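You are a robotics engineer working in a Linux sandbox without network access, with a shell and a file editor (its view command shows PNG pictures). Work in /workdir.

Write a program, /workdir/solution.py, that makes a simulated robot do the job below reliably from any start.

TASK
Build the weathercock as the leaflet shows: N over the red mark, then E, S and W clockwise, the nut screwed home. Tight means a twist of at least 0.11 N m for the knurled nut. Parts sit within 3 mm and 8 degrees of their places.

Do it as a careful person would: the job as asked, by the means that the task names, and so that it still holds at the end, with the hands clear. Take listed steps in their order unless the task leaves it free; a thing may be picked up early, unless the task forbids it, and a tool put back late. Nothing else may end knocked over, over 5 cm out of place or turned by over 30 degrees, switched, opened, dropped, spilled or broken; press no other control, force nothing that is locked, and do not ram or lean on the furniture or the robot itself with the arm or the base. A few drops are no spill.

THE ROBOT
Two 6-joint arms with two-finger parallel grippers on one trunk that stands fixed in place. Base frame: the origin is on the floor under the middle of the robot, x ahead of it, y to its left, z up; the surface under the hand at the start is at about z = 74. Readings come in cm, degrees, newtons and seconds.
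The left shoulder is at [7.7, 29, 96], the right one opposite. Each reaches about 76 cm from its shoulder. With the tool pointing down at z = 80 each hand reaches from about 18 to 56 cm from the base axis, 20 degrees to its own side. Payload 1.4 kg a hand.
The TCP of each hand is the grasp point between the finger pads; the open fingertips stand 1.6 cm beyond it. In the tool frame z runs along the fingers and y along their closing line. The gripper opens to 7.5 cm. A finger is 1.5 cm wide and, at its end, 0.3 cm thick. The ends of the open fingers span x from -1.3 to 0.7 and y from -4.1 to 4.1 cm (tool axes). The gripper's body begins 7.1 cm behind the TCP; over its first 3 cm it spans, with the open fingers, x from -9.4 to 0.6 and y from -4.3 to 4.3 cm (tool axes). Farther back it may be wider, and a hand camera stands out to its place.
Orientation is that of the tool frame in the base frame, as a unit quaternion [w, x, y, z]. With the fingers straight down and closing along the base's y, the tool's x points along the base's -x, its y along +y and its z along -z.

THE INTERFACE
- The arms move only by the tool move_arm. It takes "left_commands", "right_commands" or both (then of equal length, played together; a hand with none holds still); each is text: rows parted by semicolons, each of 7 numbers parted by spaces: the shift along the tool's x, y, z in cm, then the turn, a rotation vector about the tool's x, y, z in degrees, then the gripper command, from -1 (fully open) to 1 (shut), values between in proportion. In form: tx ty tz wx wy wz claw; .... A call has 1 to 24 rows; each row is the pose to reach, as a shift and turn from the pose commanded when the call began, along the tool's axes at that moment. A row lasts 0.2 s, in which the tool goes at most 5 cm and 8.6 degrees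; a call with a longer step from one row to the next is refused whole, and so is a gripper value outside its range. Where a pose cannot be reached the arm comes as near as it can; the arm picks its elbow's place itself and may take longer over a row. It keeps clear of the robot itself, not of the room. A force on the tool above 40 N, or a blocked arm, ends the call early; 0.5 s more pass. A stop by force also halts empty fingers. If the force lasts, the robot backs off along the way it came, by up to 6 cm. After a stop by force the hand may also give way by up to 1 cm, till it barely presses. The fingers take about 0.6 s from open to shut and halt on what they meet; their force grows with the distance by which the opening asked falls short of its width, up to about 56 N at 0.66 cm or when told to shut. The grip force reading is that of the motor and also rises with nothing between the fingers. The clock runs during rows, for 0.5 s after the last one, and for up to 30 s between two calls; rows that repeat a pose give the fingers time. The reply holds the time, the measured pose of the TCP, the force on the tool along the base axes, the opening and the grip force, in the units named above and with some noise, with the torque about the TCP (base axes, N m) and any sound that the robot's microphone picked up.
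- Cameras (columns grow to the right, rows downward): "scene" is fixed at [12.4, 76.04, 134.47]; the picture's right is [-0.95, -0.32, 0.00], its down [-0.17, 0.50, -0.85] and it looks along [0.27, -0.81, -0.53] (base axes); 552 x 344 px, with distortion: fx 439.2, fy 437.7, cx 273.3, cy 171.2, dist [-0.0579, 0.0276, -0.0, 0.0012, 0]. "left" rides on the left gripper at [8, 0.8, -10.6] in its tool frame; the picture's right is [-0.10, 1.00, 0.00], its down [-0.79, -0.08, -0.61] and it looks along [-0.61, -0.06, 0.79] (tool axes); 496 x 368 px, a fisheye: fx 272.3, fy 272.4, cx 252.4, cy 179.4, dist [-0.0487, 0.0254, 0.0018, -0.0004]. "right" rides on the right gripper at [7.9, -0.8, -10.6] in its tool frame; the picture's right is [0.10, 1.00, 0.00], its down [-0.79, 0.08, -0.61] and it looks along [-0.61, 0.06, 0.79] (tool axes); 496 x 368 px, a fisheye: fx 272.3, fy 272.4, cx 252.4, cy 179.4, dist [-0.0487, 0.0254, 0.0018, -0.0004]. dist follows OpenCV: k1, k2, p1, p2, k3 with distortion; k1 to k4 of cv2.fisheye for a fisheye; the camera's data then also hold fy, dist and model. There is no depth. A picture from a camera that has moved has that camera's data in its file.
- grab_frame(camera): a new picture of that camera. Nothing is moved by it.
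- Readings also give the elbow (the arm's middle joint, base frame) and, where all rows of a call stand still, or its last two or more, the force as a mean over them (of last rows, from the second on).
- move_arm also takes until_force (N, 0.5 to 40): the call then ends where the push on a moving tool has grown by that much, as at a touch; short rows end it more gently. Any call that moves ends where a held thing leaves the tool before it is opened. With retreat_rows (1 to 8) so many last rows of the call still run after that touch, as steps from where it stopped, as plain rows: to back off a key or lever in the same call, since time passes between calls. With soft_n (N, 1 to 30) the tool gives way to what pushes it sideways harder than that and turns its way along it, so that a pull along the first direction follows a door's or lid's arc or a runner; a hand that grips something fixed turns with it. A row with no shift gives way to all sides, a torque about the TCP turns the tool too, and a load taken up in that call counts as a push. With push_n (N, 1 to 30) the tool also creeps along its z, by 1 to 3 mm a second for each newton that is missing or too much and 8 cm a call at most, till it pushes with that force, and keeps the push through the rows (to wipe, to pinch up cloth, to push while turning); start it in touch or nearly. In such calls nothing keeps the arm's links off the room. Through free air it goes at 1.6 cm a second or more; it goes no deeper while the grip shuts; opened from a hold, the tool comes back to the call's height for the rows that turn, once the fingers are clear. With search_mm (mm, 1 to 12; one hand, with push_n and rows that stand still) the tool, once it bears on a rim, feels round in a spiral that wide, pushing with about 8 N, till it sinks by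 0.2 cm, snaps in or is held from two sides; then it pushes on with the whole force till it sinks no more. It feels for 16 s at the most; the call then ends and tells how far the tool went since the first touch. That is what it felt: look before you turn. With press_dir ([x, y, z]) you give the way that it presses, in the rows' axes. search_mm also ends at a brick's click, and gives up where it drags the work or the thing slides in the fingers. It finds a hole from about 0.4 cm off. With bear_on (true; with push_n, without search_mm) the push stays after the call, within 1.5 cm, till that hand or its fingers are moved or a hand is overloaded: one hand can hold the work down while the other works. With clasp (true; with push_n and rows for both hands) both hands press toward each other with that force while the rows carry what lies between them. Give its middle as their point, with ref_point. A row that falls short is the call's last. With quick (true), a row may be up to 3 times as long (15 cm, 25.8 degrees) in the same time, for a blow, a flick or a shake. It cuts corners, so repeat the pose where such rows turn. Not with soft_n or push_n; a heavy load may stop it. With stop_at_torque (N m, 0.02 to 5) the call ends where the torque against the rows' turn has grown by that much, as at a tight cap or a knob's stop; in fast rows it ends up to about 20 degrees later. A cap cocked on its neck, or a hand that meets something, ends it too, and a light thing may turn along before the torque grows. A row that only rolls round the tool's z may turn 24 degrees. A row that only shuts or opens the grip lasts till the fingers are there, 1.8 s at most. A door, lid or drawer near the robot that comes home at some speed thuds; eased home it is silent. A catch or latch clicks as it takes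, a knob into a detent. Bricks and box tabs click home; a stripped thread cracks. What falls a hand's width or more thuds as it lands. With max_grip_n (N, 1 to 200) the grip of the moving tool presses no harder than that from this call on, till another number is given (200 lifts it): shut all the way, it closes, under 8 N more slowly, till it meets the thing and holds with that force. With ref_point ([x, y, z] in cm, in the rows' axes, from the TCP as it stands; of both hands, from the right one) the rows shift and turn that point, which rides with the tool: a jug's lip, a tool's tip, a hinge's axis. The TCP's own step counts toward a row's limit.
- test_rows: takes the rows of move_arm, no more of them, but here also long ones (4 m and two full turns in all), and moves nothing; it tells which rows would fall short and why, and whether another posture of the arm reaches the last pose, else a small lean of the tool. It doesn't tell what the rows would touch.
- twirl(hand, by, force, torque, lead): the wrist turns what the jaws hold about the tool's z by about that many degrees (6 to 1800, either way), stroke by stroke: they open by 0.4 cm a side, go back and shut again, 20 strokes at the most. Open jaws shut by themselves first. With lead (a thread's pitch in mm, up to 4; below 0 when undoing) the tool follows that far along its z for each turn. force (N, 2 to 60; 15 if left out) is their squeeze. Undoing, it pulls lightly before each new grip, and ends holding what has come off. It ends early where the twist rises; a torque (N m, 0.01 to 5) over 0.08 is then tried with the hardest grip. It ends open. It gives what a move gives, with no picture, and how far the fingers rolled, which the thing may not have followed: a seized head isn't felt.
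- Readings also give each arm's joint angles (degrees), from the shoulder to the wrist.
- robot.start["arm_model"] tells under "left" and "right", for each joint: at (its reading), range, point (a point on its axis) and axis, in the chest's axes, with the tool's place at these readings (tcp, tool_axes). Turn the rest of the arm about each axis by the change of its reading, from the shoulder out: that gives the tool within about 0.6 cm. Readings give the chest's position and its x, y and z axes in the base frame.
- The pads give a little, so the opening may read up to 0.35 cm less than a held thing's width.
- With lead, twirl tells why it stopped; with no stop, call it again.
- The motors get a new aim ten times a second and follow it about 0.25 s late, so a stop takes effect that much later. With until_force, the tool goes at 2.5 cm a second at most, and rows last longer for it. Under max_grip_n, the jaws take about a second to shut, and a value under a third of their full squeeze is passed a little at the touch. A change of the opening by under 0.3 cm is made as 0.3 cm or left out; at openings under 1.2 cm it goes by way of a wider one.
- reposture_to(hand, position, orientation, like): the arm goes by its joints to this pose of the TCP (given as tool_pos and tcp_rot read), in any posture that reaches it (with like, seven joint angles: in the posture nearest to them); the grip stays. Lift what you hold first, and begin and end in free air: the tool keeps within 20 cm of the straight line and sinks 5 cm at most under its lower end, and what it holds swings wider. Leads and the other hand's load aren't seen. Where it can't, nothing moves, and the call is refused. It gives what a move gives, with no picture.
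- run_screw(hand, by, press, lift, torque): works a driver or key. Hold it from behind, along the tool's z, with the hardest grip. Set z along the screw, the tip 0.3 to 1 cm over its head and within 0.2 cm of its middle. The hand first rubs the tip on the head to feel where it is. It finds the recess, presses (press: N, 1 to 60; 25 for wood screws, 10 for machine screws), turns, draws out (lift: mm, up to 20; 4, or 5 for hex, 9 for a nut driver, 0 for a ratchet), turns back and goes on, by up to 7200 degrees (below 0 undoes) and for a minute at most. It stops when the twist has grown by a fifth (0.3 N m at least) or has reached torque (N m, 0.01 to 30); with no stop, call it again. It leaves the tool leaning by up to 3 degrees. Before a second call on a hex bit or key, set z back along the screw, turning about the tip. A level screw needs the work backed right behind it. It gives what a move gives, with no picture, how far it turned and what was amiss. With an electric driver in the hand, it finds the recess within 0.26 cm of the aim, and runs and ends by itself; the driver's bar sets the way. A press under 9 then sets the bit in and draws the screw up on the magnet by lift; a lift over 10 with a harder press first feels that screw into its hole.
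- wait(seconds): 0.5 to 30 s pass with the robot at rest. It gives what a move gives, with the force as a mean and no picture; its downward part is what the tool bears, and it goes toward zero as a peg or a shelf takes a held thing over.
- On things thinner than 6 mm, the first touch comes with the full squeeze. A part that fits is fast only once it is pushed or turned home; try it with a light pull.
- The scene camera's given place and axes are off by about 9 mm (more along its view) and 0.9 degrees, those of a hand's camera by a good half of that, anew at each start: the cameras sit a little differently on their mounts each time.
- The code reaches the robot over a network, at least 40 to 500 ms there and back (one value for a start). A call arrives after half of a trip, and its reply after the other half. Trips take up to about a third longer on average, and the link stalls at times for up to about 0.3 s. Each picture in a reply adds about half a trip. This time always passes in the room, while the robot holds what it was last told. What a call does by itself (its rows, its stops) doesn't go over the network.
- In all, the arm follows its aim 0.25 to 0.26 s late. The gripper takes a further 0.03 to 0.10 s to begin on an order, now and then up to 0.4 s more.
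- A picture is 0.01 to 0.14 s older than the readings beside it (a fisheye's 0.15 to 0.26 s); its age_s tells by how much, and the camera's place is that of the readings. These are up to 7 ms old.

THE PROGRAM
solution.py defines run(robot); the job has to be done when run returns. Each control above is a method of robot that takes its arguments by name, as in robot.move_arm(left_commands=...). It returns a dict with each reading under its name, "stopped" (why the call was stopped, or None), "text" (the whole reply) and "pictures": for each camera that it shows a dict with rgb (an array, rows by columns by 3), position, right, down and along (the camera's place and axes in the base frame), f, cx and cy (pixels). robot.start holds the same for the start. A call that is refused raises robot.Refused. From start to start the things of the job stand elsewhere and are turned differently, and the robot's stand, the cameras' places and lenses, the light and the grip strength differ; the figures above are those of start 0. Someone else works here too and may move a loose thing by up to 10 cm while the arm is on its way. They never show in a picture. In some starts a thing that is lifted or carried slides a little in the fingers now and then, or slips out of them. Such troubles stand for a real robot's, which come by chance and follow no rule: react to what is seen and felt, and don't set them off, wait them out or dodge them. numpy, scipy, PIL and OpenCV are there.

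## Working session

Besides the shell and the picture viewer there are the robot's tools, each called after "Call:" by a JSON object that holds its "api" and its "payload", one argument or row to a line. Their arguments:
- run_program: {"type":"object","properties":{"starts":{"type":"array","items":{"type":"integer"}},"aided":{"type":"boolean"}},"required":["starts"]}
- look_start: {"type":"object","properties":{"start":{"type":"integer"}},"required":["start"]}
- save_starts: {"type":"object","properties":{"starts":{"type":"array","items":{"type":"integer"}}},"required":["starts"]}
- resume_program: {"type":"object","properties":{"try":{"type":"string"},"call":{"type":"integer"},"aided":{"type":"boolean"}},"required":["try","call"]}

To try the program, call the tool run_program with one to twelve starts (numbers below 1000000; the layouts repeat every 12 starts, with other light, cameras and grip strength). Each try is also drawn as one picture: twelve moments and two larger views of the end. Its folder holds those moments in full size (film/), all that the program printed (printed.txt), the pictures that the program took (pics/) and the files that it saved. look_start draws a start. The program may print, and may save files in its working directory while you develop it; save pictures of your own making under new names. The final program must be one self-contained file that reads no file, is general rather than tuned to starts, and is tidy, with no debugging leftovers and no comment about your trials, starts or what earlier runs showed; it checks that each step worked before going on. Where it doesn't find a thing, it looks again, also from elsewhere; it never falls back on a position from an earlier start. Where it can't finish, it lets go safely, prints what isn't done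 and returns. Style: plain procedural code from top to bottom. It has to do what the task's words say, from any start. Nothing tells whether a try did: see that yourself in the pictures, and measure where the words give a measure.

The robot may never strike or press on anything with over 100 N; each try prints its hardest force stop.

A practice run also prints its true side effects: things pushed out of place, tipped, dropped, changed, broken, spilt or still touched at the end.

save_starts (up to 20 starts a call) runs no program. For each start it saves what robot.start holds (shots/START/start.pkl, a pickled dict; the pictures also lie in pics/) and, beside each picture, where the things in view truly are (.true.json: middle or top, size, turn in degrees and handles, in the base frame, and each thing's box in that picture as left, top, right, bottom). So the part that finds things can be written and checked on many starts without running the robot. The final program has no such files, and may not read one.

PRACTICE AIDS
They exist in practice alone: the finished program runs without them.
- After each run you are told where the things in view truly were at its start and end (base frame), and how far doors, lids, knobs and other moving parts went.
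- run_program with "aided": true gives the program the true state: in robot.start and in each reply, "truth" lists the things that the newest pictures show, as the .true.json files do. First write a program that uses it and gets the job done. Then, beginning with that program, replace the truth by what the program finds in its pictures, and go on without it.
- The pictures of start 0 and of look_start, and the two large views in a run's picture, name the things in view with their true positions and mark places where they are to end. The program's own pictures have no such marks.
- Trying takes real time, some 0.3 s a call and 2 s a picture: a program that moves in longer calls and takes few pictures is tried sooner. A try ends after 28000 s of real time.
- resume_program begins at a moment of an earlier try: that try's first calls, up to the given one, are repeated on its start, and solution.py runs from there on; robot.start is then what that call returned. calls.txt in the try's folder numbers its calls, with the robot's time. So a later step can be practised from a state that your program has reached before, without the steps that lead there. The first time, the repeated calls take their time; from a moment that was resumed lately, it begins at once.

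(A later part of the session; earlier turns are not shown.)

Call:
{"api": "run_program", "payload": {
  "starts": [41,53,42,45,37,38,39,40,43,47],
  "aided": true
}}

```text
start 41: the program ran to its end; ended at 2380 s after 1027 calls; force stops 0; side effects: none; picture: runs/032_start41/film.png
truly, at the start (base frame, cm): large copper ball middle [35.7, 14.5, 76.3], turned 57.0 degrees; compass hub middle [44.2, 33.2, 75.5], turned 142.0 degrees; north arm middle [43.1, 47.5, 74.6], turned -69.0 degrees; east arm middle [69.2, 32.5, 74.6], turned 175.0 degrees; south arm middle [75.1, 42.6, 74.6], turned -157.0 degrees; west arm middle [59.1, 31.3, 74.6], turned 71.0 degrees; small copper ball middle [35.8, 3.5, 75.6], turned -87.0 degrees; bearing ring middle [49.5, 0.5, 74.4], turned 151.0 degrees; wind arrow middle [48.1, -24.2, 75.2], turned -161.0 degrees; copper cockerel middle [62.5, -1.7, 79.1], turned -129.0 degrees; knurled nut middle [43.9, -3.0, 74.6], turned 65.0 degrees; weathercock foot middle [59.0, 16.0, 83.8], turned -90.0 degrees
truly, at the end (base frame, cm): large copper ball middle [58.9, 16.0, 78.7], turned -149.0 degrees; compass hub middle [58.9, 16.0, 82.5], turned 176.0 degrees; north arm middle [52.2, 16.5, 83.0], turned 176.0 degrees; east arm middle [59.4, 22.8, 83.0], turned 86.0 degrees; south arm middle [65.8, 15.6, 83.0], turned -4.0 degrees; west arm middle [58.4, 9.1, 83.1], turned -94.0 degrees; small copper ball middle [58.9, 16.1, 85.6], turned -11.0 degrees; bearing ring middle [58.9, 16.0, 87.6], turned 146.0 degrees; wind arrow middle [58.9, 16.1, 89.2], turned -73.0 degrees; copper cockerel middle [58.7, 16.6, 96.9], turned -71.0 degrees; knurled nut middle [58.9, 16.0, 91.2], turned 118.0 degrees
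ECKPOINT cockerel 999 cpu 341 rss 177/288
  [999] cockerel l seat t59 az-73 p5.2 c4.0 r22
  [1006] in hand 0.95 [-0.04 -0.04  0.16] [-0.2  0.9 -0.1] s0.70/344 [0.09 0.28 0.03] [0.  0.  0.5] s0.82/1222 [ 0.02 -0.   -0.  ] [-0.   0.  -0.3] s0.80/640 [ 0.01 -0.01  0.01] [-0.  -0.  -0.4] s0.91/211 like 0.94 T[58.7, 16.4, 100.6] y-71 t2
  [1014] over [ 0.01 -0.03  0.12] 6
  [1015] touched [-0.04 -0.   -0.19] aim [0. 0.]
  [1016] worked [0.01 0.36 0.06] by [ 0.04  0.36 -1.6 ] [1.08 0.69 0.59]
  [1016] lower [0.01 0.36 0.06] 1.4 [7.4, 0.6, -0.5]
  [1018] in hand 0.95 [-0.02 -0.01  0.08] [-0.1  0.   0.2] s0.65/349 [-0.05 -0.05 -0.01] [-0.   0.   0.4] s0.84/1236 [ 0.  0. -0.] [ 0.   0.  -0.4] s0.82/685 [-0.   -0.01  0.01] [ 0.  0. -0.] s0.91/230 like 0.93 T[58.8, 16.5, 97.0] y-71 t2
  [1018] down [-0.04  0.03  0.1 ]
  [1023] seated [-0.03  0.03  0.07] [ 0.1 -0.2  0.1] s0.68/361 like 0.92 T[58.7, 16.6, 96.9] y-71 t0
CHECKPOINT cockerel 1025 cpu 343 rss 178/288
The weathercock is built.
cpu 343 .........................................................................................................................................................................................................................................................................................................................................................................................................................................................................................................................................................................................................................................................................................................................................................................................................................................................................................................................................................................................................................................................................................................................................................................................................................................................................................................................................................................................................................................................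...................................................................................................

start 53: the program ran to its end; ended at 2390 s after 1019 calls; force stops 0; side effects: none; picture: runs/032_start53/film.png
truly, at the start (base frame, cm): large copper ball middle [35.7, 14.5, 76.3], turned 57.0 degrees; compass hub middle [44.2, 33.2, 75.5], turned 142.0 degrees; north arm middle [43.1, 47.5, 74.6], turned -69.0 degrees; east arm middle [69.2, 32.5, 74.6], turned 175.0 degrees; south arm middle [75.1, 42.6, 74.6], turned -157.0 degrees; west arm middle [59.1, 31.3, 74.6], turned 71.0 degrees; small copper ball middle [35.8, 3.5, 75.6], turned -87.0 degrees; bearing ring middle [49.5, 0.5, 74.4], turned 151.0 degrees; wind arrow middle [48.1, -24.2, 75.2], turned -161.0 degrees; copper cockerel middle [62.5, -1.7, 79.1], turned -129.0 degrees; knurled nut middle [43.9, -3.0, 74.6], turned 65.0 degrees; weathercock foot middle [59.0, 16.0, 83.8], turned -90.0 degrees
truly, at the end (base frame, cm): large copper ball middle [58.8, 16.1, 78.7], turned -148.0 degrees; compass hub middle [58.8, 16.0, 82.5], turned 177.0 degrees; north arm middle [52.0, 16.4, 83.0], turned 177.0 degrees; east arm middle [59.1, 22.8, 83.0], turned 87.0 degrees; south arm middle [65.6, 15.7, 83.0], turned -3.0 degrees; west arm middle [58.4, 9.1, 83.1], turned -93.0 degrees; small copper ball middle [58.8, 16.0, 85.6], turned -21.0 degrees; bearing ring middle [58.8, 16.1, 87.6], turned 144.0 degrees; wind arrow middle [58.8, 16.1, 89.2], turned -69.0 degrees; copper cockerel middle [58.6, 16.6, 96.9], turned -72.0 degrees; knurled nut middle [58.8, 16.0, 91.2], turned 81.0 degrees
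[-0.04 -0.01 -0.02] [ 0.7  1.4 -0.9] s0.73/183 like 0.95 T[38.7, 20.4, 82.9] y-89 t2
CHECKPOINT cockerel 996 cpu 274 rss 173/288
  [996] cockerel l seat t58 az-73 p5.2 c4.0 r22
  [1002] in hand 0.96 [-0.01  0.    0.12] [-0.  -1.6 -0.2] s0.67/320 [0.14 0.11 0.1 ] [ 0. -0.  0.] s0.80/987 [ 0.   -0.01 -0.01] [ 0.  -0.   0.1] s0.80/457 [-0. -0.  0.] [ 0. -0.  0.] s0.83/263 like 0.92 T[58.5, 16.3, 100.6] y-72 t1
  [1006] over [ 0.01 -0.02  0.38] 2
  [1007] touched [-0.05 -0.01 -0.64] aim [0. 0.]
  [1008] lower [-0.05 -0.02  0.09] 0.1 [6.3, 0.6, 0.0]
  [1010] in hand 0.96 [-0.    0.01  0.02] [-0.   0.1 -0.2] s0.62/312 [-0.05 -0.03 -0.01] [0. 0. 0.] s0.82/1003 [ 0.01 -0.01 -0.01] [0.  0.  0.1] s0.83/515 [-0. -0. -0.] [-0.  -0.   0.6] s0.85/277 like 0.92 T[58.6, 16.5, 96.9] y-72 t1
  [1010] down [ 0.01 -0.    0.1 ]
  [1015] seated [-0.03  0.03  0.09] [-0.4 -0.1 -0.3] s0.76/333 like 0.93 T[58.6, 16.6, 96.9] y-72 t0
CHECKPOINT cockerel 1017 cpu 276 rss 173/288
The weathercock is built.
cpu 276 .........................................................................................................................................................................................................................................................................................................................................................................................................................................................................................................................................................................................................................................................................................................................................................................................................................................................................................................................................................................................................................................................................................................................................................................................................................................................................................................................................................................................................................................................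...................................................................................................

start 42: the program ran to its end; ended at 2746 s after 1124 calls; force stops 0; side effects: none; picture: runs/032_start42/film.png
truly, at the start (base frame, cm): large copper ball middle [30.5, 38.9, 76.3], turned -57.0 degrees; compass hub middle [50.3, 26.8, 75.5], turned -154.0 degrees; north arm middle [58.5, 46.1, 74.6], turned -177.0 degrees; east arm middle [63.9, 29.1, 74.6], turned -109.0 degrees; south arm middle [34.8, 12.1, 74.6], turned -111.0 degrees; west arm middle [32.8, 26.6, 74.6], turned 128.0 degrees; small copper ball middle [55.2, -5.9, 75.6], turned 27.0 degrees; bearing ring middle [66.0, 9.4, 74.4], turned 74.0 degrees; wind arrow middle [27.8, -14.5, 75.2], turned 101.0 degrees; copper cockerel middle [47.5, -19.3, 79.1], turned 68.0 degrees; knurled nut middle [45.5, -1.7, 74.6], turned -153.0 degrees; weathercock foot middle [54.0, 11.0, 83.8], turned -90.0 degrees
truly, at the end (base frame, cm): large copper ball middle [53.7, 10.9, 78.7], turned 48.0 degrees; compass hub middle [53.7, 10.9, 82.5], turned 179.0 degrees; north arm middle [46.9, 11.1, 83.0], turned 179.0 degrees; east arm middle [53.8, 17.7, 83.0], turned 89.0 degrees; south arm middle [60.5, 10.8, 83.0], turned -1.0 degrees; west arm middle [53.6, 4.0, 83.1], turned -91.0 degrees; small copper ball middle [53.7, 10.9, 85.6], turned 2.0 degrees; bearing ring middle [53.7, 10.9, 87.6], turned 28.0 degrees; wind arrow middle [53.7, 11.0, 89.2], turned -72.0 degrees; copper cockerel middle [53.5, 11.5, 96.9], turned -69.0 degrees; knurled nut middle [53.7, 10.9, 91.2], turned -166.0 degrees
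 t2
CHECKPOINT cockerel 1099 cpu 311 rss 209/289
  [1099] cockerel l seat t56 az-69 p5.2 c4.0 r34
  [1105] in hand 0.94 [-0.05 -0.01  0.18] [-0.   0.5 -0.5] s0.70/260 [ 0.   -0.06  0.15] [-0. -0. -0.] s0.82/892 [-0.01  0.01  0.01] [ 0.  0. -0.] s0.82/416 [-0.01 -0.01 -0.01] [0.  0.  0.2] s0.91/222 like 0.91 T[53.6, 11.2, 100.5] y-68 t1
  [1110] over [-0.02  0.01  0.27] 3
  [1111] touched [ 0.17 -0.07 -0.1 ] aim [0. 0.]
  [1112] worked [0.03 0.32 0.35] by [-0.14  0.39 -1.41] [1.15 1.51 0.21]
  [1113] lower [0.09 0.14 0.04] 0.4 [4.3, -0.4, 0.4]
  [1115] in hand 0.94 [-0.03 -0.03  0.11] [0.3 0.2 0.3] s0.63/287 [ 0.03 -0.1   0.02] [-0. -0.  0.] s0.85/909 [-0.   -0.    0.01] [ 0. -0. -0.] s0.84/472 [-0.   -0.01 -0.  ] [ 0.  -0.   0.2] s0.91/236 like 0.92 T[53.5, 11.4, 96.9] y-69 t1
  [1115] down [ 0.03 -0.    0.05]
  [1120] seated [0.02 0.   0.1 ] [ 0.1 -0.1  0.4] s0.72/315 like 0.92 T[53.5, 11.5, 96.9] y-69 t0
CHECKPOINT cockerel 1122 cpu 313 rss 209/289
The weathercock is built.
cpu 313 .........................................................................................................................................................................................................................................................................................................................................................................................................................................................................................................................................................................................................................................................................................................................................................................................................................................................................................................................................................................................................................................................................................................................................................................................................................................................................................................................................................................................................................................................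...................................................................................................

start 45: the program ran to its end; ended at 2582 s after 989 calls; force stops 0; side effects: none; picture: runs/032_start45/film.png
truly, at the start (base frame, cm): large copper ball middle [37.5, 12.6, 76.3], turned 127.0 degrees; compass hub middle [66.4, 31.8, 75.5], turned 6.0 degrees; north arm middle [37.3, 45.2, 74.6], turned -3.0 degrees; east arm middle [70.8, 52.6, 74.6], turned -40.0 degrees; south arm middle [35.9, 26.8, 74.6], turned -105.0 degrees; west arm middle [52.9, 26.3, 74.6], turned 145.0 degrees; small copper ball middle [45.1, -25.6, 75.6], turned -161.0 degrees; bearing ring middle [55.3, -9.5, 74.4], turned -80.0 degrees; wind arrow middle [48.6, -1.7, 75.2], turned 12.0 degrees; copper cockerel middle [34.5, -22.9, 79.1], turned -26.0 degrees; knurled nut middle [65.7, 0.7, 74.6], turned 85.0 degrees; weathercock foot middle [54.0, 11.0, 83.8], turned -90.0 degrees
truly, at the end (base frame, cm): large copper ball middle [54.0, 11.0, 78.7], turned 114.0 degrees; compass hub middle [53.9, 11.0, 82.5], turned -3.0 degrees; north arm middle [47.2, 11.4, 83.0], turned 177.0 degrees; east arm middle [54.4, 17.7, 83.0], turned 87.0 degrees; south arm middle [60.8, 10.6, 83.0], turned -3.0 degrees; west arm middle [53.6, 4.1, 83.1], turned -93.0 degrees; small copper ball middle [53.9, 10.9, 85.6], turned -178.0 degrees; bearing ring middle [54.0, 11.0, 87.6], turned -61.0 degrees; wind arrow middle [53.9, 11.0, 89.2], turned -72.0 degrees; copper cockerel middle [53.7, 11.5, 96.9], turned -70.0 degrees; knurled nut middle [53.9, 11.0, 91.2], turned 82.0 degrees
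ECKPOINT cockerel 963 cpu 240 rss 189/289
  [963] cockerel l seat t55 az-68 p5.2 c4.0 r31
  [969] in hand 0.95 [-0.05 -0.01  0.17] [-0.1  0.6 -0.3] s0.69/364 [-0.01  0.1   0.05] [ 0.  -0.  -0.5] s0.79/1206 [ 0.   -0.01  0.02] [0.  0.  0.7] s0.79/651 [ 0.    0.   -0.01] [-0.   0.   0.6] s0.85/206 like 0.94 T[54.0, 11.3, 100.8] y-68 t1
  [975] over [ 0.01 -0.04  0.27] 4
  [976] touched [ 0.05 -0.05 -0.17] aim [0. 0.]
  [977] worked [-0.07  0.22  0.24] by [-0.12  0.27 -1.44] [ 1.05  1.11 -0.05]
  [978] lower [-0.   -0.02 -0.05] 0.3 [7.8, -0.8, 0.2]
  [980] in hand 0.95 [ 0.   -0.01  0.03] [ 0.1 -0.4  0.1] s0.68/354 [0.02 0.02 0.05] [ 0.  -0.  -0.4] s0.80/1227 [-0.   -0.    0.01] [0.  0.  0.5] s0.78/702 [ 0. -0.  0.] [-0.   0.   0.6] s0.87/222 like 0.93 T[53.8, 11.5, 96.9] y-70 t0
  [980] down [ 0.02 -0.06 -0.06]
  [985] seated [-0.03 -0.02 -0.03] [-0.1 -0.2  0.7] s0.70/417 like 0.90 T[53.7, 11.5, 96.9] y-70 t0
CHECKPOINT cockerel 987 cpu 242 rss 190/289
The weathercock is built.
cpu 243 .........................................................................................................................................................................................................................................................................................................................................................................................................................................................................................................................................................................................................................................................................................................................................................................................................................................................................................................................................................................................................................................................................................................................................................................................................................................................................................................................................................................................................................................................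...................................................................................................

start 37: the program ran to its end; ended at 2285 s after 1018 calls; force stops 0; side effects: none; picture: runs/032_start37/film.png
truly, at the start (base frame, cm): large copper ball middle [33.4, 11.6, 76.3], turned 89.0 degrees; compass hub middle [55.3, 16.6, 75.5], turned -95.0 degrees; north arm middle [37.7, 23.0, 74.6], turned 87.0 degrees; east arm middle [64.0, 27.4, 74.6], turned -94.0 degrees; south arm middle [68.9, 37.8, 74.6], turned -120.0 degrees; west arm middle [57.7, 47.1, 74.6], turned -67.0 degrees; small copper ball middle [33.6, 1.7, 75.6], turned 136.0 degrees; bearing ring middle [44.6, -37.9, 74.4], turned 1.0 degrees; wind arrow middle [30.6, -18.8, 75.2], turned -57.0 degrees; copper cockerel middle [60.2, -30.6, 79.1], turned 125.0 degrees; knurled nut middle [41.8, -8.1, 74.6], turned 168.0 degrees; weathercock foot middle [54.0, 1.0, 83.8], turned -90.0 degrees
truly, at the end (base frame, cm): large copper ball middle [54.0, 0.9, 78.7], turned 90.0 degrees; compass hub middle [54.1, 1.0, 82.5], turned 180.0 degrees; north arm middle [47.3, 1.0, 83.0], turned 180.0 degrees; east arm middle [54.1, 7.8, 83.0], turned 90.0 degrees; south arm middle [60.9, 1.0, 83.0], turned 0.0 degrees; west arm middle [54.0, -5.9, 83.1], turned -90.0 degrees; small copper ball middle [54.0, 1.0, 85.6], turned 75.0 degrees; bearing ring middle [54.1, 1.0, 87.6], turned 96.0 degrees; wind arrow middle [54.0, 1.0, 89.2], turned -72.0 degrees; copper cockerel middle [53.8, 1.5, 96.9], turned -71.0 degrees; knurled nut middle [54.0, 0.9, 91.2], turned 171.0 degrees
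.05 -0.    0.01] [-0.1  1.3 -0.4] s0.78/188 like 0.94 T[28.0, -5.5, 82.7] y-90 t1
CHECKPOINT cockerel 995 cpu 288 rss 187/288
  [995] cockerel l seat t61 az-71 p5.2 c4.0 r31
  [1000] in hand 0.96 [-0.   -0.02  0.11] [ 0.2 -0.9  0.1] s0.75/385 [ 0.01 -0.03 -0.02] [ 0.  0. -0.] s0.85/979 [-0.01 -0.   -0.  ] [ 0.  0. -0.] s0.83/471 [0.   0.01 0.  ] [0.  0.  0.6] s0.89/216 like 0.91 T[53.7, 1.3, 100.6] y-72 t0
  [1003] over [0.02 0.02 0.35] 1
  [1004] touched [-0.03  0.03 -0.35] aim [0. 0.]
  [1007] lower [ 0.06 -0.06  0.02] 0.4 [1.4, -0.4, 2.5]
  [1009] in hand 0.96 [-0.02 -0.01  0.08] [ 0.1  0.2 -0. ] s0.73/373 [ 0.02 -0.08 -0.03] [-0.  0. -0.] s0.86/998 [-0.  0.  0.] [ 0.  -0.  -0.1] s0.83/507 [ 0.01  0.01 -0.  ] [-0.   0.  -0.2] s0.90/239 like 0.91 T[53.8, 1.5, 96.9] y-71 t0
  [1009] down [ 0.03 -0.07  0.01]
  [1014] seated [ 0.   -0.03  0.04] [-0.1  0.  -0.1] s0.77/392 like 0.92 T[53.8, 1.5, 96.9] y-71 t0
CHECKPOINT cockerel 1016 cpu 292 rss 187/288
The weathercock is built.
cpu 292 .........................................................................................................................................................................................................................................................................................................................................................................................................................................................................................................................................................................................................................................................................................................................................................................................................................................................................................................................................................................................................................................................................................................................................................................................................................................................................................................................................................................................................................................................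...................................................................................................

start 38: the program ran to its end; ended at 2290 s after 913 calls; force stops 0; side effects: none; picture: runs/032_start38/film.png
truly, at the start (base frame, cm): large copper ball middle [38.5, 17.9, 76.3], turned -5.0 degrees; compass hub middle [50.5, 45.9, 75.5], turned 4.0 degrees; north arm middle [31.4, 24.7, 74.6], turned -6.0 degrees; east arm middle [64.3, 29.5, 74.6], turned 99.0 degrees; south arm middle [55.8, 18.5, 74.6], turned 159.0 degrees; west arm middle [39.1, 1.8, 74.6], turned 146.0 degrees; small copper ball middle [52.8, -27.5, 75.6], turned -2.0 degrees; bearing ring middle [50.5, -19.4, 74.4], turned 98.0 degrees; wind arrow middle [51.4, -41.5, 75.2], turned 17.0 degrees; copper cockerel middle [34.9, -22.8, 79.1], turned -160.0 degrees; knurled nut middle [60.4, -16.8, 74.6], turned -79.0 degrees
truly, at the end (base frame, cm): large copper ball middle [53.8, 1.0, 78.7], turned -25.0 degrees; compass hub middle [53.9, 1.0, 82.5], turned 2.0 degrees; north arm middle [47.1, 0.7, 83.0], turned -178.0 degrees; east arm middle [53.6, 7.7, 83.0], turned 92.0 degrees; south arm middle [60.7, 1.2, 83.0], turned 2.0 degrees; west arm middle [54.1, -6.0, 83.1], turned -88.0 degrees; small copper ball middle [53.9, 1.0, 85.6], turned 6.0 degrees; bearing ring middle [53.9, 1.0, 87.6], turned 156.0 degrees; wind arrow middle [53.9, 1.0, 89.2], turned -69.0 degrees; copper cockerel middle [53.7, 1.5, 96.9], turned -70.0 degrees; knurled nut middle [53.9, 1.0, 91.2], turned -69.0 degrees
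223/289
  [889] cockerel l seat t59 az-70 p5.2 c4.0 r32
  [895] in hand 0.95 [-0.06 -0.01  0.19] [-0.3  1.4  0. ] s0.68/336 [ 0.08 -0.11  0.09] [-0.  -0.  -0.6] s0.80/1196 [-0. -0. -0.] [ 0.  -0.   0.5] s0.76/597 [-0.01  0.   -0.01] [-0.   0.  -0.1] s0.85/227 like 0.92 T[53.8, 1.3, 100.7] y-69 t1
  [899] over [0.04 0.02 0.24] 2
  [900] touched [-0.03  0.13 -0.38] aim [0. 0.]
  [901] lower [0.17 0.11 1.37] 0.9 [1.1, 1.3, 1.1]
  [902] worked [0.15 0.45 0.03] by [-0.01  0.34 -1.34] [1.04 1.05 0.21]
  [902] lower [0.15 0.45 0.03] 1.5 [6.1, -2.3, -1.1]
  [904] in hand 0.95 [-0.03 -0.02  0.08] [ 0.  -0.3  0.1] s0.65/328 [0.06 0.04 0.04] [-0.   0.  -0.4] s0.82/1195 [-0.  0. -0.] [ 0.  -0.   0.4] s0.77/627 [0.01 0.01 0.01] [-0.   0.   0.6] s0.87/260 like 0.92 T[53.7, 1.5, 97.0] y-70 t2
  [904] down [-0.01  0.04  0.07]
  [909] seated [-0.03  0.02  0.08] [ 0.  -0.2  1. ] s0.69/366 like 0.93 T[53.7, 1.5, 96.9] y-70 t0
CHECKPOINT cockerel 911 cpu 262 rss 223/289
The weathercock is built.
cpu 262 .........................................................................................................................................................................................................................................................................................................................................................................................................................................................................................................................................................................................................................................................................................................................................................................................................................................................................................................................................................................................................................................................................................................................................................................................................................................................................................................................................................................................................................................................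...................................................................................................

start 39: the program ran to its end; ended at 2394 s after 986 calls; force stops 0; side effects: none; picture: runs/032_start39/film.png
truly, at the start (base frame, cm): large copper ball middle [43.3, 18.2, 76.3], turned 172.0 degrees; compass hub middle [56.5, 22.2, 75.5], turned 148.0 degrees; north arm middle [70.4, 10.8, 74.6], turned 42.0 degrees; east arm middle [34.5, 33.8, 74.6], turned 129.0 degrees; south arm middle [64.3, 35.7, 74.6], turned 106.0 degrees; west arm middle [33.0, 10.2, 74.6], turned -12.0 degrees; small copper ball middle [33.0, -10.5, 75.6], turned 78.0 degrees; bearing ring middle [43.0, -40.8, 74.4], turned -53.0 degrees; wind arrow middle [47.2, -20.6, 75.2], turned 50.0 degrees; copper cockerel middle [63.1, -15.1, 79.1], turned -156.0 degrees; knurled nut middle [38.1, -1.5, 74.6], turned -34.0 degrees; weathercock foot middle [54.0, 1.0, 83.8], turned -90.0 degrees
truly, at the end (base frame, cm): large copper ball middle [53.9, 1.0, 78.7], turned 150.0 degrees; compass hub middle [53.9, 0.9, 82.5], turned 90.0 degrees; north arm middle [47.1, 1.0, 83.0], turned 180.0 degrees; east arm middle [53.9, 7.7, 83.0], turned 90.0 degrees; south arm middle [60.7, 0.9, 83.0], turned 0.0 degrees; west arm middle [53.8, -6.0, 83.1], turned -90.0 degrees; small copper ball middle [53.9, 1.0, 85.6], turned 129.0 degrees; bearing ring middle [53.9, 0.9, 87.6], turned 47.0 degrees; wind arrow middle [53.9, 1.0, 89.2], turned -73.0 degrees; copper cockerel middle [53.7, 1.5, 96.9], turned -72.0 degrees; knurled nut middle [53.9, 1.0, 91.2], turned -55.0 degrees
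97 [-0.02 -0.02 -0.04] [ 0.2 -0.2 -1.1] s0.72/132 like 0.96 T[28.8, -6.3, 82.7] y-91 t2
CHECKPOINT cockerel 962 cpu 271 rss 196/289
  [962] cockerel l seat t56 az-71 p5.2 c4.0 r29
  [968] in hand 0.97 [-0.04 -0.04  0.12] [0.4 0.4 0.2] s0.68/328 [ 0.05 -0.03 -0.05] [-0.  -0.   0.3] s0.80/1017 [ 0.01 -0.01 -0.  ] [-0.  -0.  -0.1] s0.78/483 [-0.    0.    0.01] [-0.   0.  -0.8] s0.84/216 like 0.95 T[53.7, 1.3, 100.4] y-73 t1
  [973] over [0.04 0.01 0.22] 3
  [974] touched [ 0.02  0.03 -0.41] aim [0. 0.]
  [975] lower [0.05 0.03 0.06] 0.4 [1.0, -0.8, 0.6]
  [977] in hand 0.95 [-0.01 -0.01  0.07] [-0.   0.1  0.1] s0.64/306 [ 0.03 -0.11 -0.04] [ 0.  -0.   0.1] s0.79/1021 [-0. -0.  0.] [-0.   0.  -0.3] s0.79/531 [ 0.  0. -0.] [0.  0.  0.2] s0.79/227 like 0.93 T[53.7, 1.5, 97.0] y-72 t1
  [977] down [-0.01  0.02  0.06]
  [982] seated [-0.03  0.03  0.05] [-0.  -0.2  0.5] s0.71/338 like 0.94 T[53.7, 1.5, 96.9] y-72 t0
CHECKPOINT cockerel 984 cpu 275 rss 197/289
The weathercock is built.
cpu 275 .........................................................................................................................................................................................................................................................................................................................................................................................................................................................................................................................................................................................................................................................................................................................................................................................................................................................................................................................................................................................................................................................................................................................................................................................................................................................................................................................................................................................................................................................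...................................................................................................

start 40: the program ran to its end; ended at 4824 s after 1797 calls; force stops 0; side effects: none; picture: runs/032_start40/film.png
truly, at the start (base frame, cm): large copper ball middle [32.9, 15.4, 76.3], turned -123.0 degrees; compass hub middle [61.1, 11.0, 75.5], turned 81.0 degrees; north arm middle [48.9, 13.4, 74.6], turned 84.0 degrees; east arm middle [69.9, 33.5, 74.6], turned -124.0 degrees; south arm middle [34.6, 5.3, 74.6], turned 134.0 degrees; west arm middle [52.2, 32.9, 75.7], turned 28.0 degrees; small copper ball middle [38.0, -46.0, 75.6], turned -51.0 degrees; bearing ring middle [49.0, -28.9, 74.4], turned 64.0 degrees; wind arrow middle [37.4, -18.3, 75.2], turned -157.0 degrees; copper cockerel middle [70.6, -35.3, 79.1], turned -83.0 degrees; knurled nut middle [54.4, -16.8, 74.6], turned -105.0 degrees
truly, at the end (base frame, cm): large copper ball middle [54.0, -4.1, 78.7], turned -117.0 degrees; compass hub middle [53.9, -4.1, 82.5], turned 87.0 degrees; north arm middle [47.2, -3.7, 83.0], turned 177.0 degrees; east arm middle [54.3, 2.7, 83.0], turned 87.0 degrees; south arm middle [60.8, -4.5, 83.0], turned -3.0 degrees; west arm middle [53.6, -11.0, 83.1], turned -93.0 degrees; small copper ball middle [54.0, -4.1, 85.6], turned -45.0 degrees; wind arrow middle [54.0, -4.0, 89.2], turned -74.0 degrees; copper cockerel middle [48.6, 7.9, 75.1], turned 116.0 degrees; knurled nut middle [53.9, -4.1, 91.2], turned -129.0 degrees
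50 cpu 392 rss 184/303
  [1550] cockerel
Trouble: the hands cannot handle the cockerel where it lies.
CHECKPOINT trouble 1550 cpu 394 rss 206/303
  [1631] known foot 2.24
  [1631] known leaflet 2.02
  [1631] known rack 2.27
  [1631] known cockerel 2.59
CHECKPOINT surveyed 1631 cpu 408 rss 186/303
  [1631] cockerel
Trouble: the hands cannot handle the cockerel where it lies.
CHECKPOINT trouble 1631 cpu 409 rss 208/303
  [1713] known foot 2.25
  [1713] known leaflet 1.98
  [1713] known rack 2.23
  [1713] known cockerel 2.53
CHECKPOINT surveyed 1713 cpu 421 rss 187/303
  [1713] cockerel
Trouble: the hands cannot handle the cockerel where it lies.
CHECKPOINT trouble 1713 cpu 422 rss 209/303
  [1793] known foot 2.29
  [1793] known leaflet 1.94
  [1793] known rack 2.21
  [1793] known cockerel 2.57
CHECKPOINT surveyed 1793 cpu 433 rss 189/308
  [1793] cockerel
Trouble: the hands cannot handle the cockerel where it lies.
CHECKPOINT trouble 1793 cpu 434 rss 211/308
Not done: cockerel.
cpu 434 .........................................................................................................................................................................................................................................................................................................................................................................................................................................................................................................................................................................................................................................................................................................................................................................................................................................................................................................................................................................................................................................................................................................................................................................................................................................................................................................................................................................................................................................................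...................................................................................................

start 43: the program ran to its end; ended at 2664 s after 1142 calls; force stops 0; side effects: none; picture: runs/032_start43/film.png
truly, at the start (base frame, cm): large copper ball middle [46.0, 16.6, 76.3], turned -11.0 degrees; compass hub middle [35.1, -4.5, 75.5], turned 60.0 degrees; north arm middle [65.8, 33.9, 74.6], turned 69.0 degrees; east arm middle [31.5, 28.8, 74.6], turned -51.0 degrees; south arm middle [36.1, 10.0, 74.6], turned 124.0 degrees; west arm middle [56.1, 17.5, 74.6], turned 46.0 degrees; small copper ball middle [45.0, -32.5, 75.6], turned 42.0 degrees; bearing ring middle [46.3, -25.7, 74.4], turned 45.0 degrees; wind arrow middle [38.1, -16.1, 75.2], turned 2.0 degrees; copper cockerel middle [66.6, -18.9, 79.1], turned 100.0 degrees; knurled nut middle [53.3, -34.0, 74.6], turned -119.0 degrees; weathercock foot middle [54.0, 1.0, 83.8], turned -90.0 degrees
truly, at the end (base frame, cm): large copper ball middle [53.9, 1.0, 78.7], turned -56.0 degrees; compass hub middle [53.8, 1.0, 82.5], turned 88.0 degrees; north arm middle [47.1, 1.2, 83.0], turned 178.0 degrees; east arm middle [54.1, 7.8, 83.0], turned 88.0 degrees; south arm middle [60.7, 0.8, 83.0], turned -2.0 degrees; west arm middle [53.6, -5.9, 83.1], turned -92.0 degrees; small copper ball middle [53.9, 1.1, 85.6], turned 120.0 degrees; bearing ring middle [53.9, 1.0, 87.6], turned 142.0 degrees; wind arrow middle [53.9, 1.0, 89.2], turned -73.0 degrees; copper cockerel middle [53.7, 1.6, 96.9], turned -72.0 degrees; knurled nut middle [53.9, 1.0, 91.2], turned -30.0 degrees
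l 1119 cpu 281 rss 196/288
  [1119] cockerel l seat t65 az-75 p5.2 c4.2 r31
  [1125] in hand 0.96 [ 0.38 -0.02  0.3 ] [ 0.2 -2.1 -0.1] s0.63/286 [ 0.03 -0.04  0.02] [-0.   0.   0.1] s0.74/934 [ 0.01 -0.01  0.02] [ 0.   0.  -0.1] s0.71/430 [ 0.    0.01 -0.  ] [ 0.   0.  -0.5] s0.78/263 like 0.94 T[53.9, 1.5, 100.5] y-72 t2
  [1129] over [-0.02 -0.01  0.38] 2
  [1130] touched [-0.   -0.03 -0.22] aim [0. 0.]
  [1131] worked [-0.05  0.16  0.12] by [-0.05  0.19 -1.52] [1.31 0.96 0.32]
  [1131] lower [-0.05  0.16  0.12] 1.7 [5.4, -0.4, -2.1]
  [1133] in hand 0.96 [-0.01 -0.01  0.05] [ 0.1 -0.2  0.1] s0.62/345 [-0.03 -0.01 -0.01] [0.  0.  0.1] s0.75/964 [-0.01 -0.    0.01] [-0.   0.  -0.2] s0.71/474 [ 0.01  0.01 -0.  ] [ 0.  -0.  -0.1] s0.79/286 like 0.94 T[53.8, 1.5, 97.0] y-73 t2
  [1133] down [-0.03  0.04  0.13]
  [1138] seated [-0.04  0.01  0.11] [-0.1 -0.3  0.5] s0.68/325 like 0.93 T[53.7, 1.6, 96.9] y-72 t0
CHECKPOINT cockerel 1140 cpu 284 rss 197/288
The weathercock is built.
cpu 284 .........................................................................................................................................................................................................................................................................................................................................................................................................................................................................................................................................................................................................................................................................................................................................................................................................................................................................................................................................................................................................................................................................................................................................................................................................................................................................................................................................................................................................................................................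...................................................................................................

start 47: the program ran to its end; ended at 1838 s after 859 calls; force stops 0; side effects: none; picture: runs/032_start47/film.png
truly, at the start (base frame, cm): large copper ball middle [47.4, 25.3, 76.3], turned -47.0 degrees; compass hub middle [57.6, 26.2, 75.5], turned 173.0 degrees; north arm middle [63.0, 39.2, 74.6], turned 61.0 degrees; east arm middle [47.8, 50.3, 75.8], turned 65.0 degrees; south arm middle [38.9, 35.1, 74.6], turned -37.0 degrees; west arm middle [33.5, 10.4, 74.6], turned -90.0 degrees; small copper ball middle [38.5, -3.0, 75.6], turned -31.0 degrees; bearing ring middle [67.6, -19.3, 74.4], turned -133.0 degrees; wind arrow middle [47.1, -10.9, 75.2], turned -79.0 degrees; copper cockerel middle [60.4, -5.5, 79.1], turned -114.0 degrees; knurled nut middle [37.9, -29.2, 74.6], turned -120.0 degrees
truly, at the end (base frame, cm): large copper ball middle [53.8, 11.1, 78.7], turned 171.0 degrees; compass hub middle [53.9, 11.0, 82.5], turned 178.0 degrees; north arm middle [47.1, 11.3, 83.0], turned 178.0 degrees; east arm middle [54.2, 17.8, 83.0], turned 88.0 degrees; south arm middle [60.7, 10.7, 83.0], turned -2.0 degrees; west arm middle [53.7, 4.1, 83.1], turned -92.0 degrees; small copper ball middle [53.9, 11.0, 85.6], turned 23.0 degrees; bearing ring middle [53.9, 11.1, 87.6], turned -86.0 degrees; wind arrow middle [53.9, 11.1, 89.2], turned -75.0 degrees; copper cockerel middle [53.7, 11.6, 96.9], turned -72.0 degrees; knurled nut middle [53.9, 11.0, 91.2], turned -93.0 degrees
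t2
CHECKPOINT cockerel 835 cpu 200 rss 182/289
  [835] cockerel l seat t55 az-72 p5.2 c4.0 r31
  [841] in hand 0.96 [-0.05 -0.02  0.16] [-0.1  0.9 -0.1] s0.73/343 [-0.07  0.13  0.03] [-0.   0.  -0.3] s0.77/996 [-0.02 -0.   -0.01] [-0.  -0.   0.4] s0.76/485 [0.01 0.02 0.02] [0.  0.  0.5] s0.82/211 like 0.93 T[53.9, 11.2, 100.6] y-72 t1
  [844] over [-0.03 -0.01  0.19] 1
  [845] touched [ 0.25 -0.02 -0.04] aim [0. 0.]
  [846] worked [0.08 0.21 0.68] by [-0.17  0.23 -1.12] [0.84 1.49 0.37]
  [848] lower [ 0.12 -0.04  0.05] 0.7 [0.2, 1.0, 2.8]
  [850] in hand 0.96 [-0.03 -0.    0.07] [-0.1  0.2 -0.2] s0.67/319 [ 0.1  -0.08 -0.02] [-0.   0.  -0.4] s0.78/1013 [-0.01 -0.01  0.  ] [-0.   0.   0.2] s0.76/522 [0.   0.   0.01] [0.  0.  0.2] s0.84/225 like 0.91 T[53.7, 11.6, 96.9] y-72 t1
  [850] down [ 0.01 -0.01  0.06]
  [855] seated [-0.03 -0.    0.07] [ 0.  -0.2  1.5] s0.75/344 like 0.92 T[53.7, 11.6, 96.9] y-72 t0
CHECKPOINT cockerel 857 cpu 223 rss 183/289
The weathercock is built.
cpu 223 .........................................................................................................................................................................................................................................................................................................................................................................................................................................................................................................................................................................................................................................................................................................................................................................................................................................................................................................................................................................................................................................................................................................................................................................................................................................................................................................................................................................................................................................................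...................................................................................................
```

```bash
cd /workdir; for s in 41 53 42 45 37 38 39 40 43 47; do echo "== $s"; grep -E 'Trouble|!!|rethought|aside|no room|nut is home|Traceback' runs/032_start$s/printed.txt | cut -c1-150 | uniq -c | head -12; grep -E 'CHECKPOINT' runs/032_start$s/printed.txt | awk '{printf "%s ", $2}'; echo; done
```

```text
== 41
      1   [286] cockerel aside r start t51 az49 p5.2 c0.0 r29 > r rest(g 38,19) t51 az90 p5.2 c0.0 r30
      1   [301] cockerel aside r rest(g 28,-7) t49 az90 p5.2 c4.0 r28
      1   [395] ring aside r start t24 az39 p0.5 c3.0 r30 > r rest(g 38,-16) t24 az72 p0.5 c3.0 r51
      1   [406] ring aside
      1 Trouble: no way to bring the ring to its place.
      1 The nut is home; it held a twist of 0.25 N m.
surveyed large large hub hub N N N N E E E E cockerel cockerel S S S S S S S ring trouble surveyed W W W W W W small small ring ring arrow arrow nut nut screwing cockerel cockerel 
== 53
      1   [296] cockerel aside r start t51 az49 p5.2 c0.0 r29 > r rest(g 38,19) t51 az90 p5.2 c0.0 r30
      1   [307] cockerel aside r rest(g 38,19) t51 az90 p5.2 c4.0 r30
      1 Trouble: the nut is not where it was.
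      1 The nut is home; it held a twist of 0.32 N m.
surveyed large large hub hub N N N N E E E E cockerel cockerel S S S S S S S W W W W small small ring ring arrow arrow trouble surveyed nut nut screwing cockerel cockerel 
== 42
      1   [127] ring aside l start t52 az-49 p0.5 c3.0 r26 > l rest(g 38,-11) t52 az-54 p0.5 c3.0 r48
      1   [141] ring aside
      1 Trouble: no way to bring the ring to its place.
      1   [230] ring aside l start t36 az-40 p0.5 c3.0 r13 > l rest(g 38,3) t36 az-72 p0.5 c3.0 r51
      1   [240] ring aside l rest(g 38,3) t36 az-70 p0.5 c7.0 r52
      1 Trouble: the arrow has slipped.
      1 The nut is home; it held a twist of 0.28 N m.
surveyed large large ring trouble surveyed ring ring hub hub N N N N E E E E S S W W W W small small ring ring trouble surveyed arrow arrow arrow arrow nut nut screwing cockerel cockerel cockerel cockerel 
== 45
      1 The nut is home; it held a twist of 0.20 N m.
surveyed surveyed large large hub hub N N N N E E E E S S W W W W small small ring ring arrow arrow nut nut screwing cockerel cockerel cockerel cockerel 
== 37
      1 Trouble: the large ball is not where it was.
      1 The nut is home; it held a twist of 0.25 N m.
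surveyed trouble surveyed large large hub hub N N N N E E E E S S S S W W W W W small small ring ring arrow arrow nut nut screwing cockerel cockerel cockerel cockerel 
== 38
      1 The nut is home; it held a twist of 0.29 N m.
surveyed large large hub hub N N E E E E S S S S W W W W small small ring ring arrow arrow nut nut screwing cockerel cockerel cockerel cockerel 
== 39
      1 Trouble: the nut is not where it was.
      1 The nut is home; it held a twist of 0.32 N m.
surveyed large large hub hub N N N N E E S S S S W W W W small small ring ring arrow arrow arrow arrow trouble surveyed nut nut screwing cockerel cockerel cockerel cockerel 
== 40
      1 Trouble: the large ball is not where it was.
      1 Trouble: the fingers did not get the E as planned.
      1 The nut is home; it held a twist of 0.34 N m.
      1 !! call 1071 stopped in row 4 (right hand): the held thing left the tool; the commanded pose is now the measured one []
      1 Trouble: the right arm did not get there (stopped in row 4 (right hand): the held thing left the tool; the commanded pose is now the measured one).
      9 Trouble: the hands cannot handle the cockerel where it lies.
surveyed trouble surveyed large large hub hub N N N N E E trouble surveyed E E S S W W W W W W small small ring ring arrow arrow nut nut screwing cockerel trouble surveyed trouble surveyed trouble surveyed trouble surveyed trouble surveyed trouble surveyed trouble surveyed trouble surveyed trouble surveyed trouble 
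== 43
      1 !! call 533 stopped in row 7 (left hand): the held thing left the tool; the commanded pose is now the measured one []
      1 Trouble: the left arm did not get there (stopped in row 7 (left hand): the held thing left the tool; the commanded pose is now the measured one).
      1 Trouble: the nut is not where it was.
      1 The nut is home; it held a twist of 0.30 N m.
surveyed large large hub hub N N N N E E E E S S W W W W W W small small ring ring trouble surveyed arrow arrow arrow arrow trouble surveyed nut nut screwing cockerel cockerel cockerel cockerel 
== 47
      1 The nut is home; it held a twist of 0.30 N m.
surveyed large large hub hub N N N N E E S S W W W W small small ring ring arrow arrow nut nut screwing cockerel cockerel cockerel cockerel 
```

```bash
cd /workdir; grep -n -A32 'CHECKPOINT screwing' runs/032_start40/printed.txt | grep -v known | cut -c1-330
```

```text
294:CHECKPOINT screwing 1052 cpu 300 rss 174/289
295-  [1052] cockerel r skew21 t60 az-45 p5.2 c0.2 r15 > r rest(base 28,10) t61 az90 p5.2 c0.2 r44 > r rest(base 28,10) t29 az90 p5.2 c0.0 r41 > r rest(base 38,-21) t29 az-54 p5.2 c0.0 r44 > l rest(base 38,-21) t61 az-54 p5.2 c0.0 r39 > l seat t60 az-68 p5.2 c0.0 r29
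296-  [1057] seen 10.0 [-0.07  0.15 -0.02] [0. 0. 1.] s0.75/233 like 0.92 T[70.6, -35.3, 79.1] y-83 t0
297-  [1059] seen 2.0 [ 0.1   0.   -0.04] [0.  0.1 0. ] s0.71/474 like 0.94 T[70.6, -35.3, 79.1] y-83 t0
298-  [1066] off [-0.13  0.05  0.    0.16  0.86 -0.05] gap 0.96 1.0 [-0.14  0.09  0.02]
299-  [1068] in hand 0.96 [-0.11 -0.01  0.24] [-0.5  0.3 -1.5] s0.73/194 like 0.94 T[70.1, -35.5, 82.6] y-45 t1
300-CHECKPOINT cockerel 1068 cpu 314 rss 192/289
301-  [1068] cockerel r rest(base 28,10) t60 az89 p5.2 c4.2 r44 > r rest(base 28,10) t29 az90 p5.2 c0.0 r41 > r rest(base 38,-21) t29 az-54 p5.2 c0.0 r44 > l rest(base 38,-21) t61 az-54 p5.2 c0.0 r39 > l seat t60 az-68 p5.2 c0.0 r29
302-!! call 1071 stopped in row 4 (right hand): the held thing left the tool; the commanded pose is now the measured one []
303-Trouble: the right arm did not get there (stopped in row 4 (right hand): the held thing left the tool; the commanded pose is now the measured one).
304-CHECKPOINT trouble 1071 cpu 318 rss 192/289
308-  [1153] found cockerel [47.94  9.29 75.12] 3.24  up [ 0.03  0.99 -0.13] T[48.6, 7.9, 75.1] y116 t98
309-CHECKPOINT surveyed 1153 cpu 333 rss 179/299
310-  [1153] cockerel
311-Trouble: the hands cannot handle the cockerel where it lies.
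312-CHECKPOINT trouble 1153 cpu 335 rss 201/299
317-CHECKPOINT surveyed 1232 cpu 345 rss 178/299
318-  [1232] cockerel
319-Trouble: the hands cannot handle the cockerel where it lies.
320-CHECKPOINT trouble 1232 cpu 346 rss 201/299
325-CHECKPOINT surveyed 1312 cpu 357 rss 180/299
326-  [1312] cockerel
```

```bash
cd /workdir && ls && wc -l src/*.py && cat build.sh
```

```text
__pycache__
a.txt
all0.pkl
b.txt
build.sh
d_a.py
d_cal.py
d_full.py
dbg.py
design.py
dev_base.py
dev_cal.py
e2.py
e3.py
e4.py
e5.py
e6.py
e7.py
ed.py
explore_lib.py
fit3.pkl
fitk.py
fitk2.py
fitk3.py
kin.py
lag.py
layouts.py
lib.py
mk.sh
mont.py
pics
plot.py
poses0.pkl
rect.py
runs
sfm.py
sfm2.py
sheet.py
shots
solution.py
src
src_ctx6
src_ctx7
src_ctx8
start0
t1.py
t10.py
t11.py
t12.py
t13.py
t14.py
t15.py
t16.py
t17.py
t18.py
t19.py
t2.py
t20.py
t21.py
t22.py
t23.py
t24.py
t25.py
t26.py
t27.py
t28.py
t29.py
t3.py
t30.py
t31.py
t32.py
t33.py
t34.py
t35.py
t36.py
t4.py
t40.py
t41.py
t42.py
t43.py
t44.py
t44b.py
t45.py
t46.py
t47.py
t48.py
t49.py
t5.py
t50.py
t51.py
t52.py
t53.py
t54.py
t6.py
t7.py
t8.py
t9.py
t_cal.py
t_cal2.py
t_cal3.py
t_fit.py
t_sheet.py
tune.py
v
   194 src/a_geometry.py
   164 src/b_motion.py
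    71 src/c_camera.py
   169 src/d_shapes.py
   202 src/f_fitting.py
   156 src/g_paths.py
   227 src/h_calibration.py
   207 src/i_finding.py
   239 src/j_planning.py
    38 src/k_looking.py
   303 src/l_handling.py
    92 src/m_nut.py
   156 src/n_main.py
  2218 total
#!/bin/bash
# ./build.sh            -> final program (lines ending in "# DBG" dropped);  ./build.sh tail.py -> program with a dev tail
cd /workdir
if [ -z "$1" ]; then cat src/*.py | grep -v '# DBG$' > solution.py; else cat src/*.py dev_base.py "$@" > solution.py; fi
cat src/*.py > lib.py
python3 -m py_compile solution.py
```

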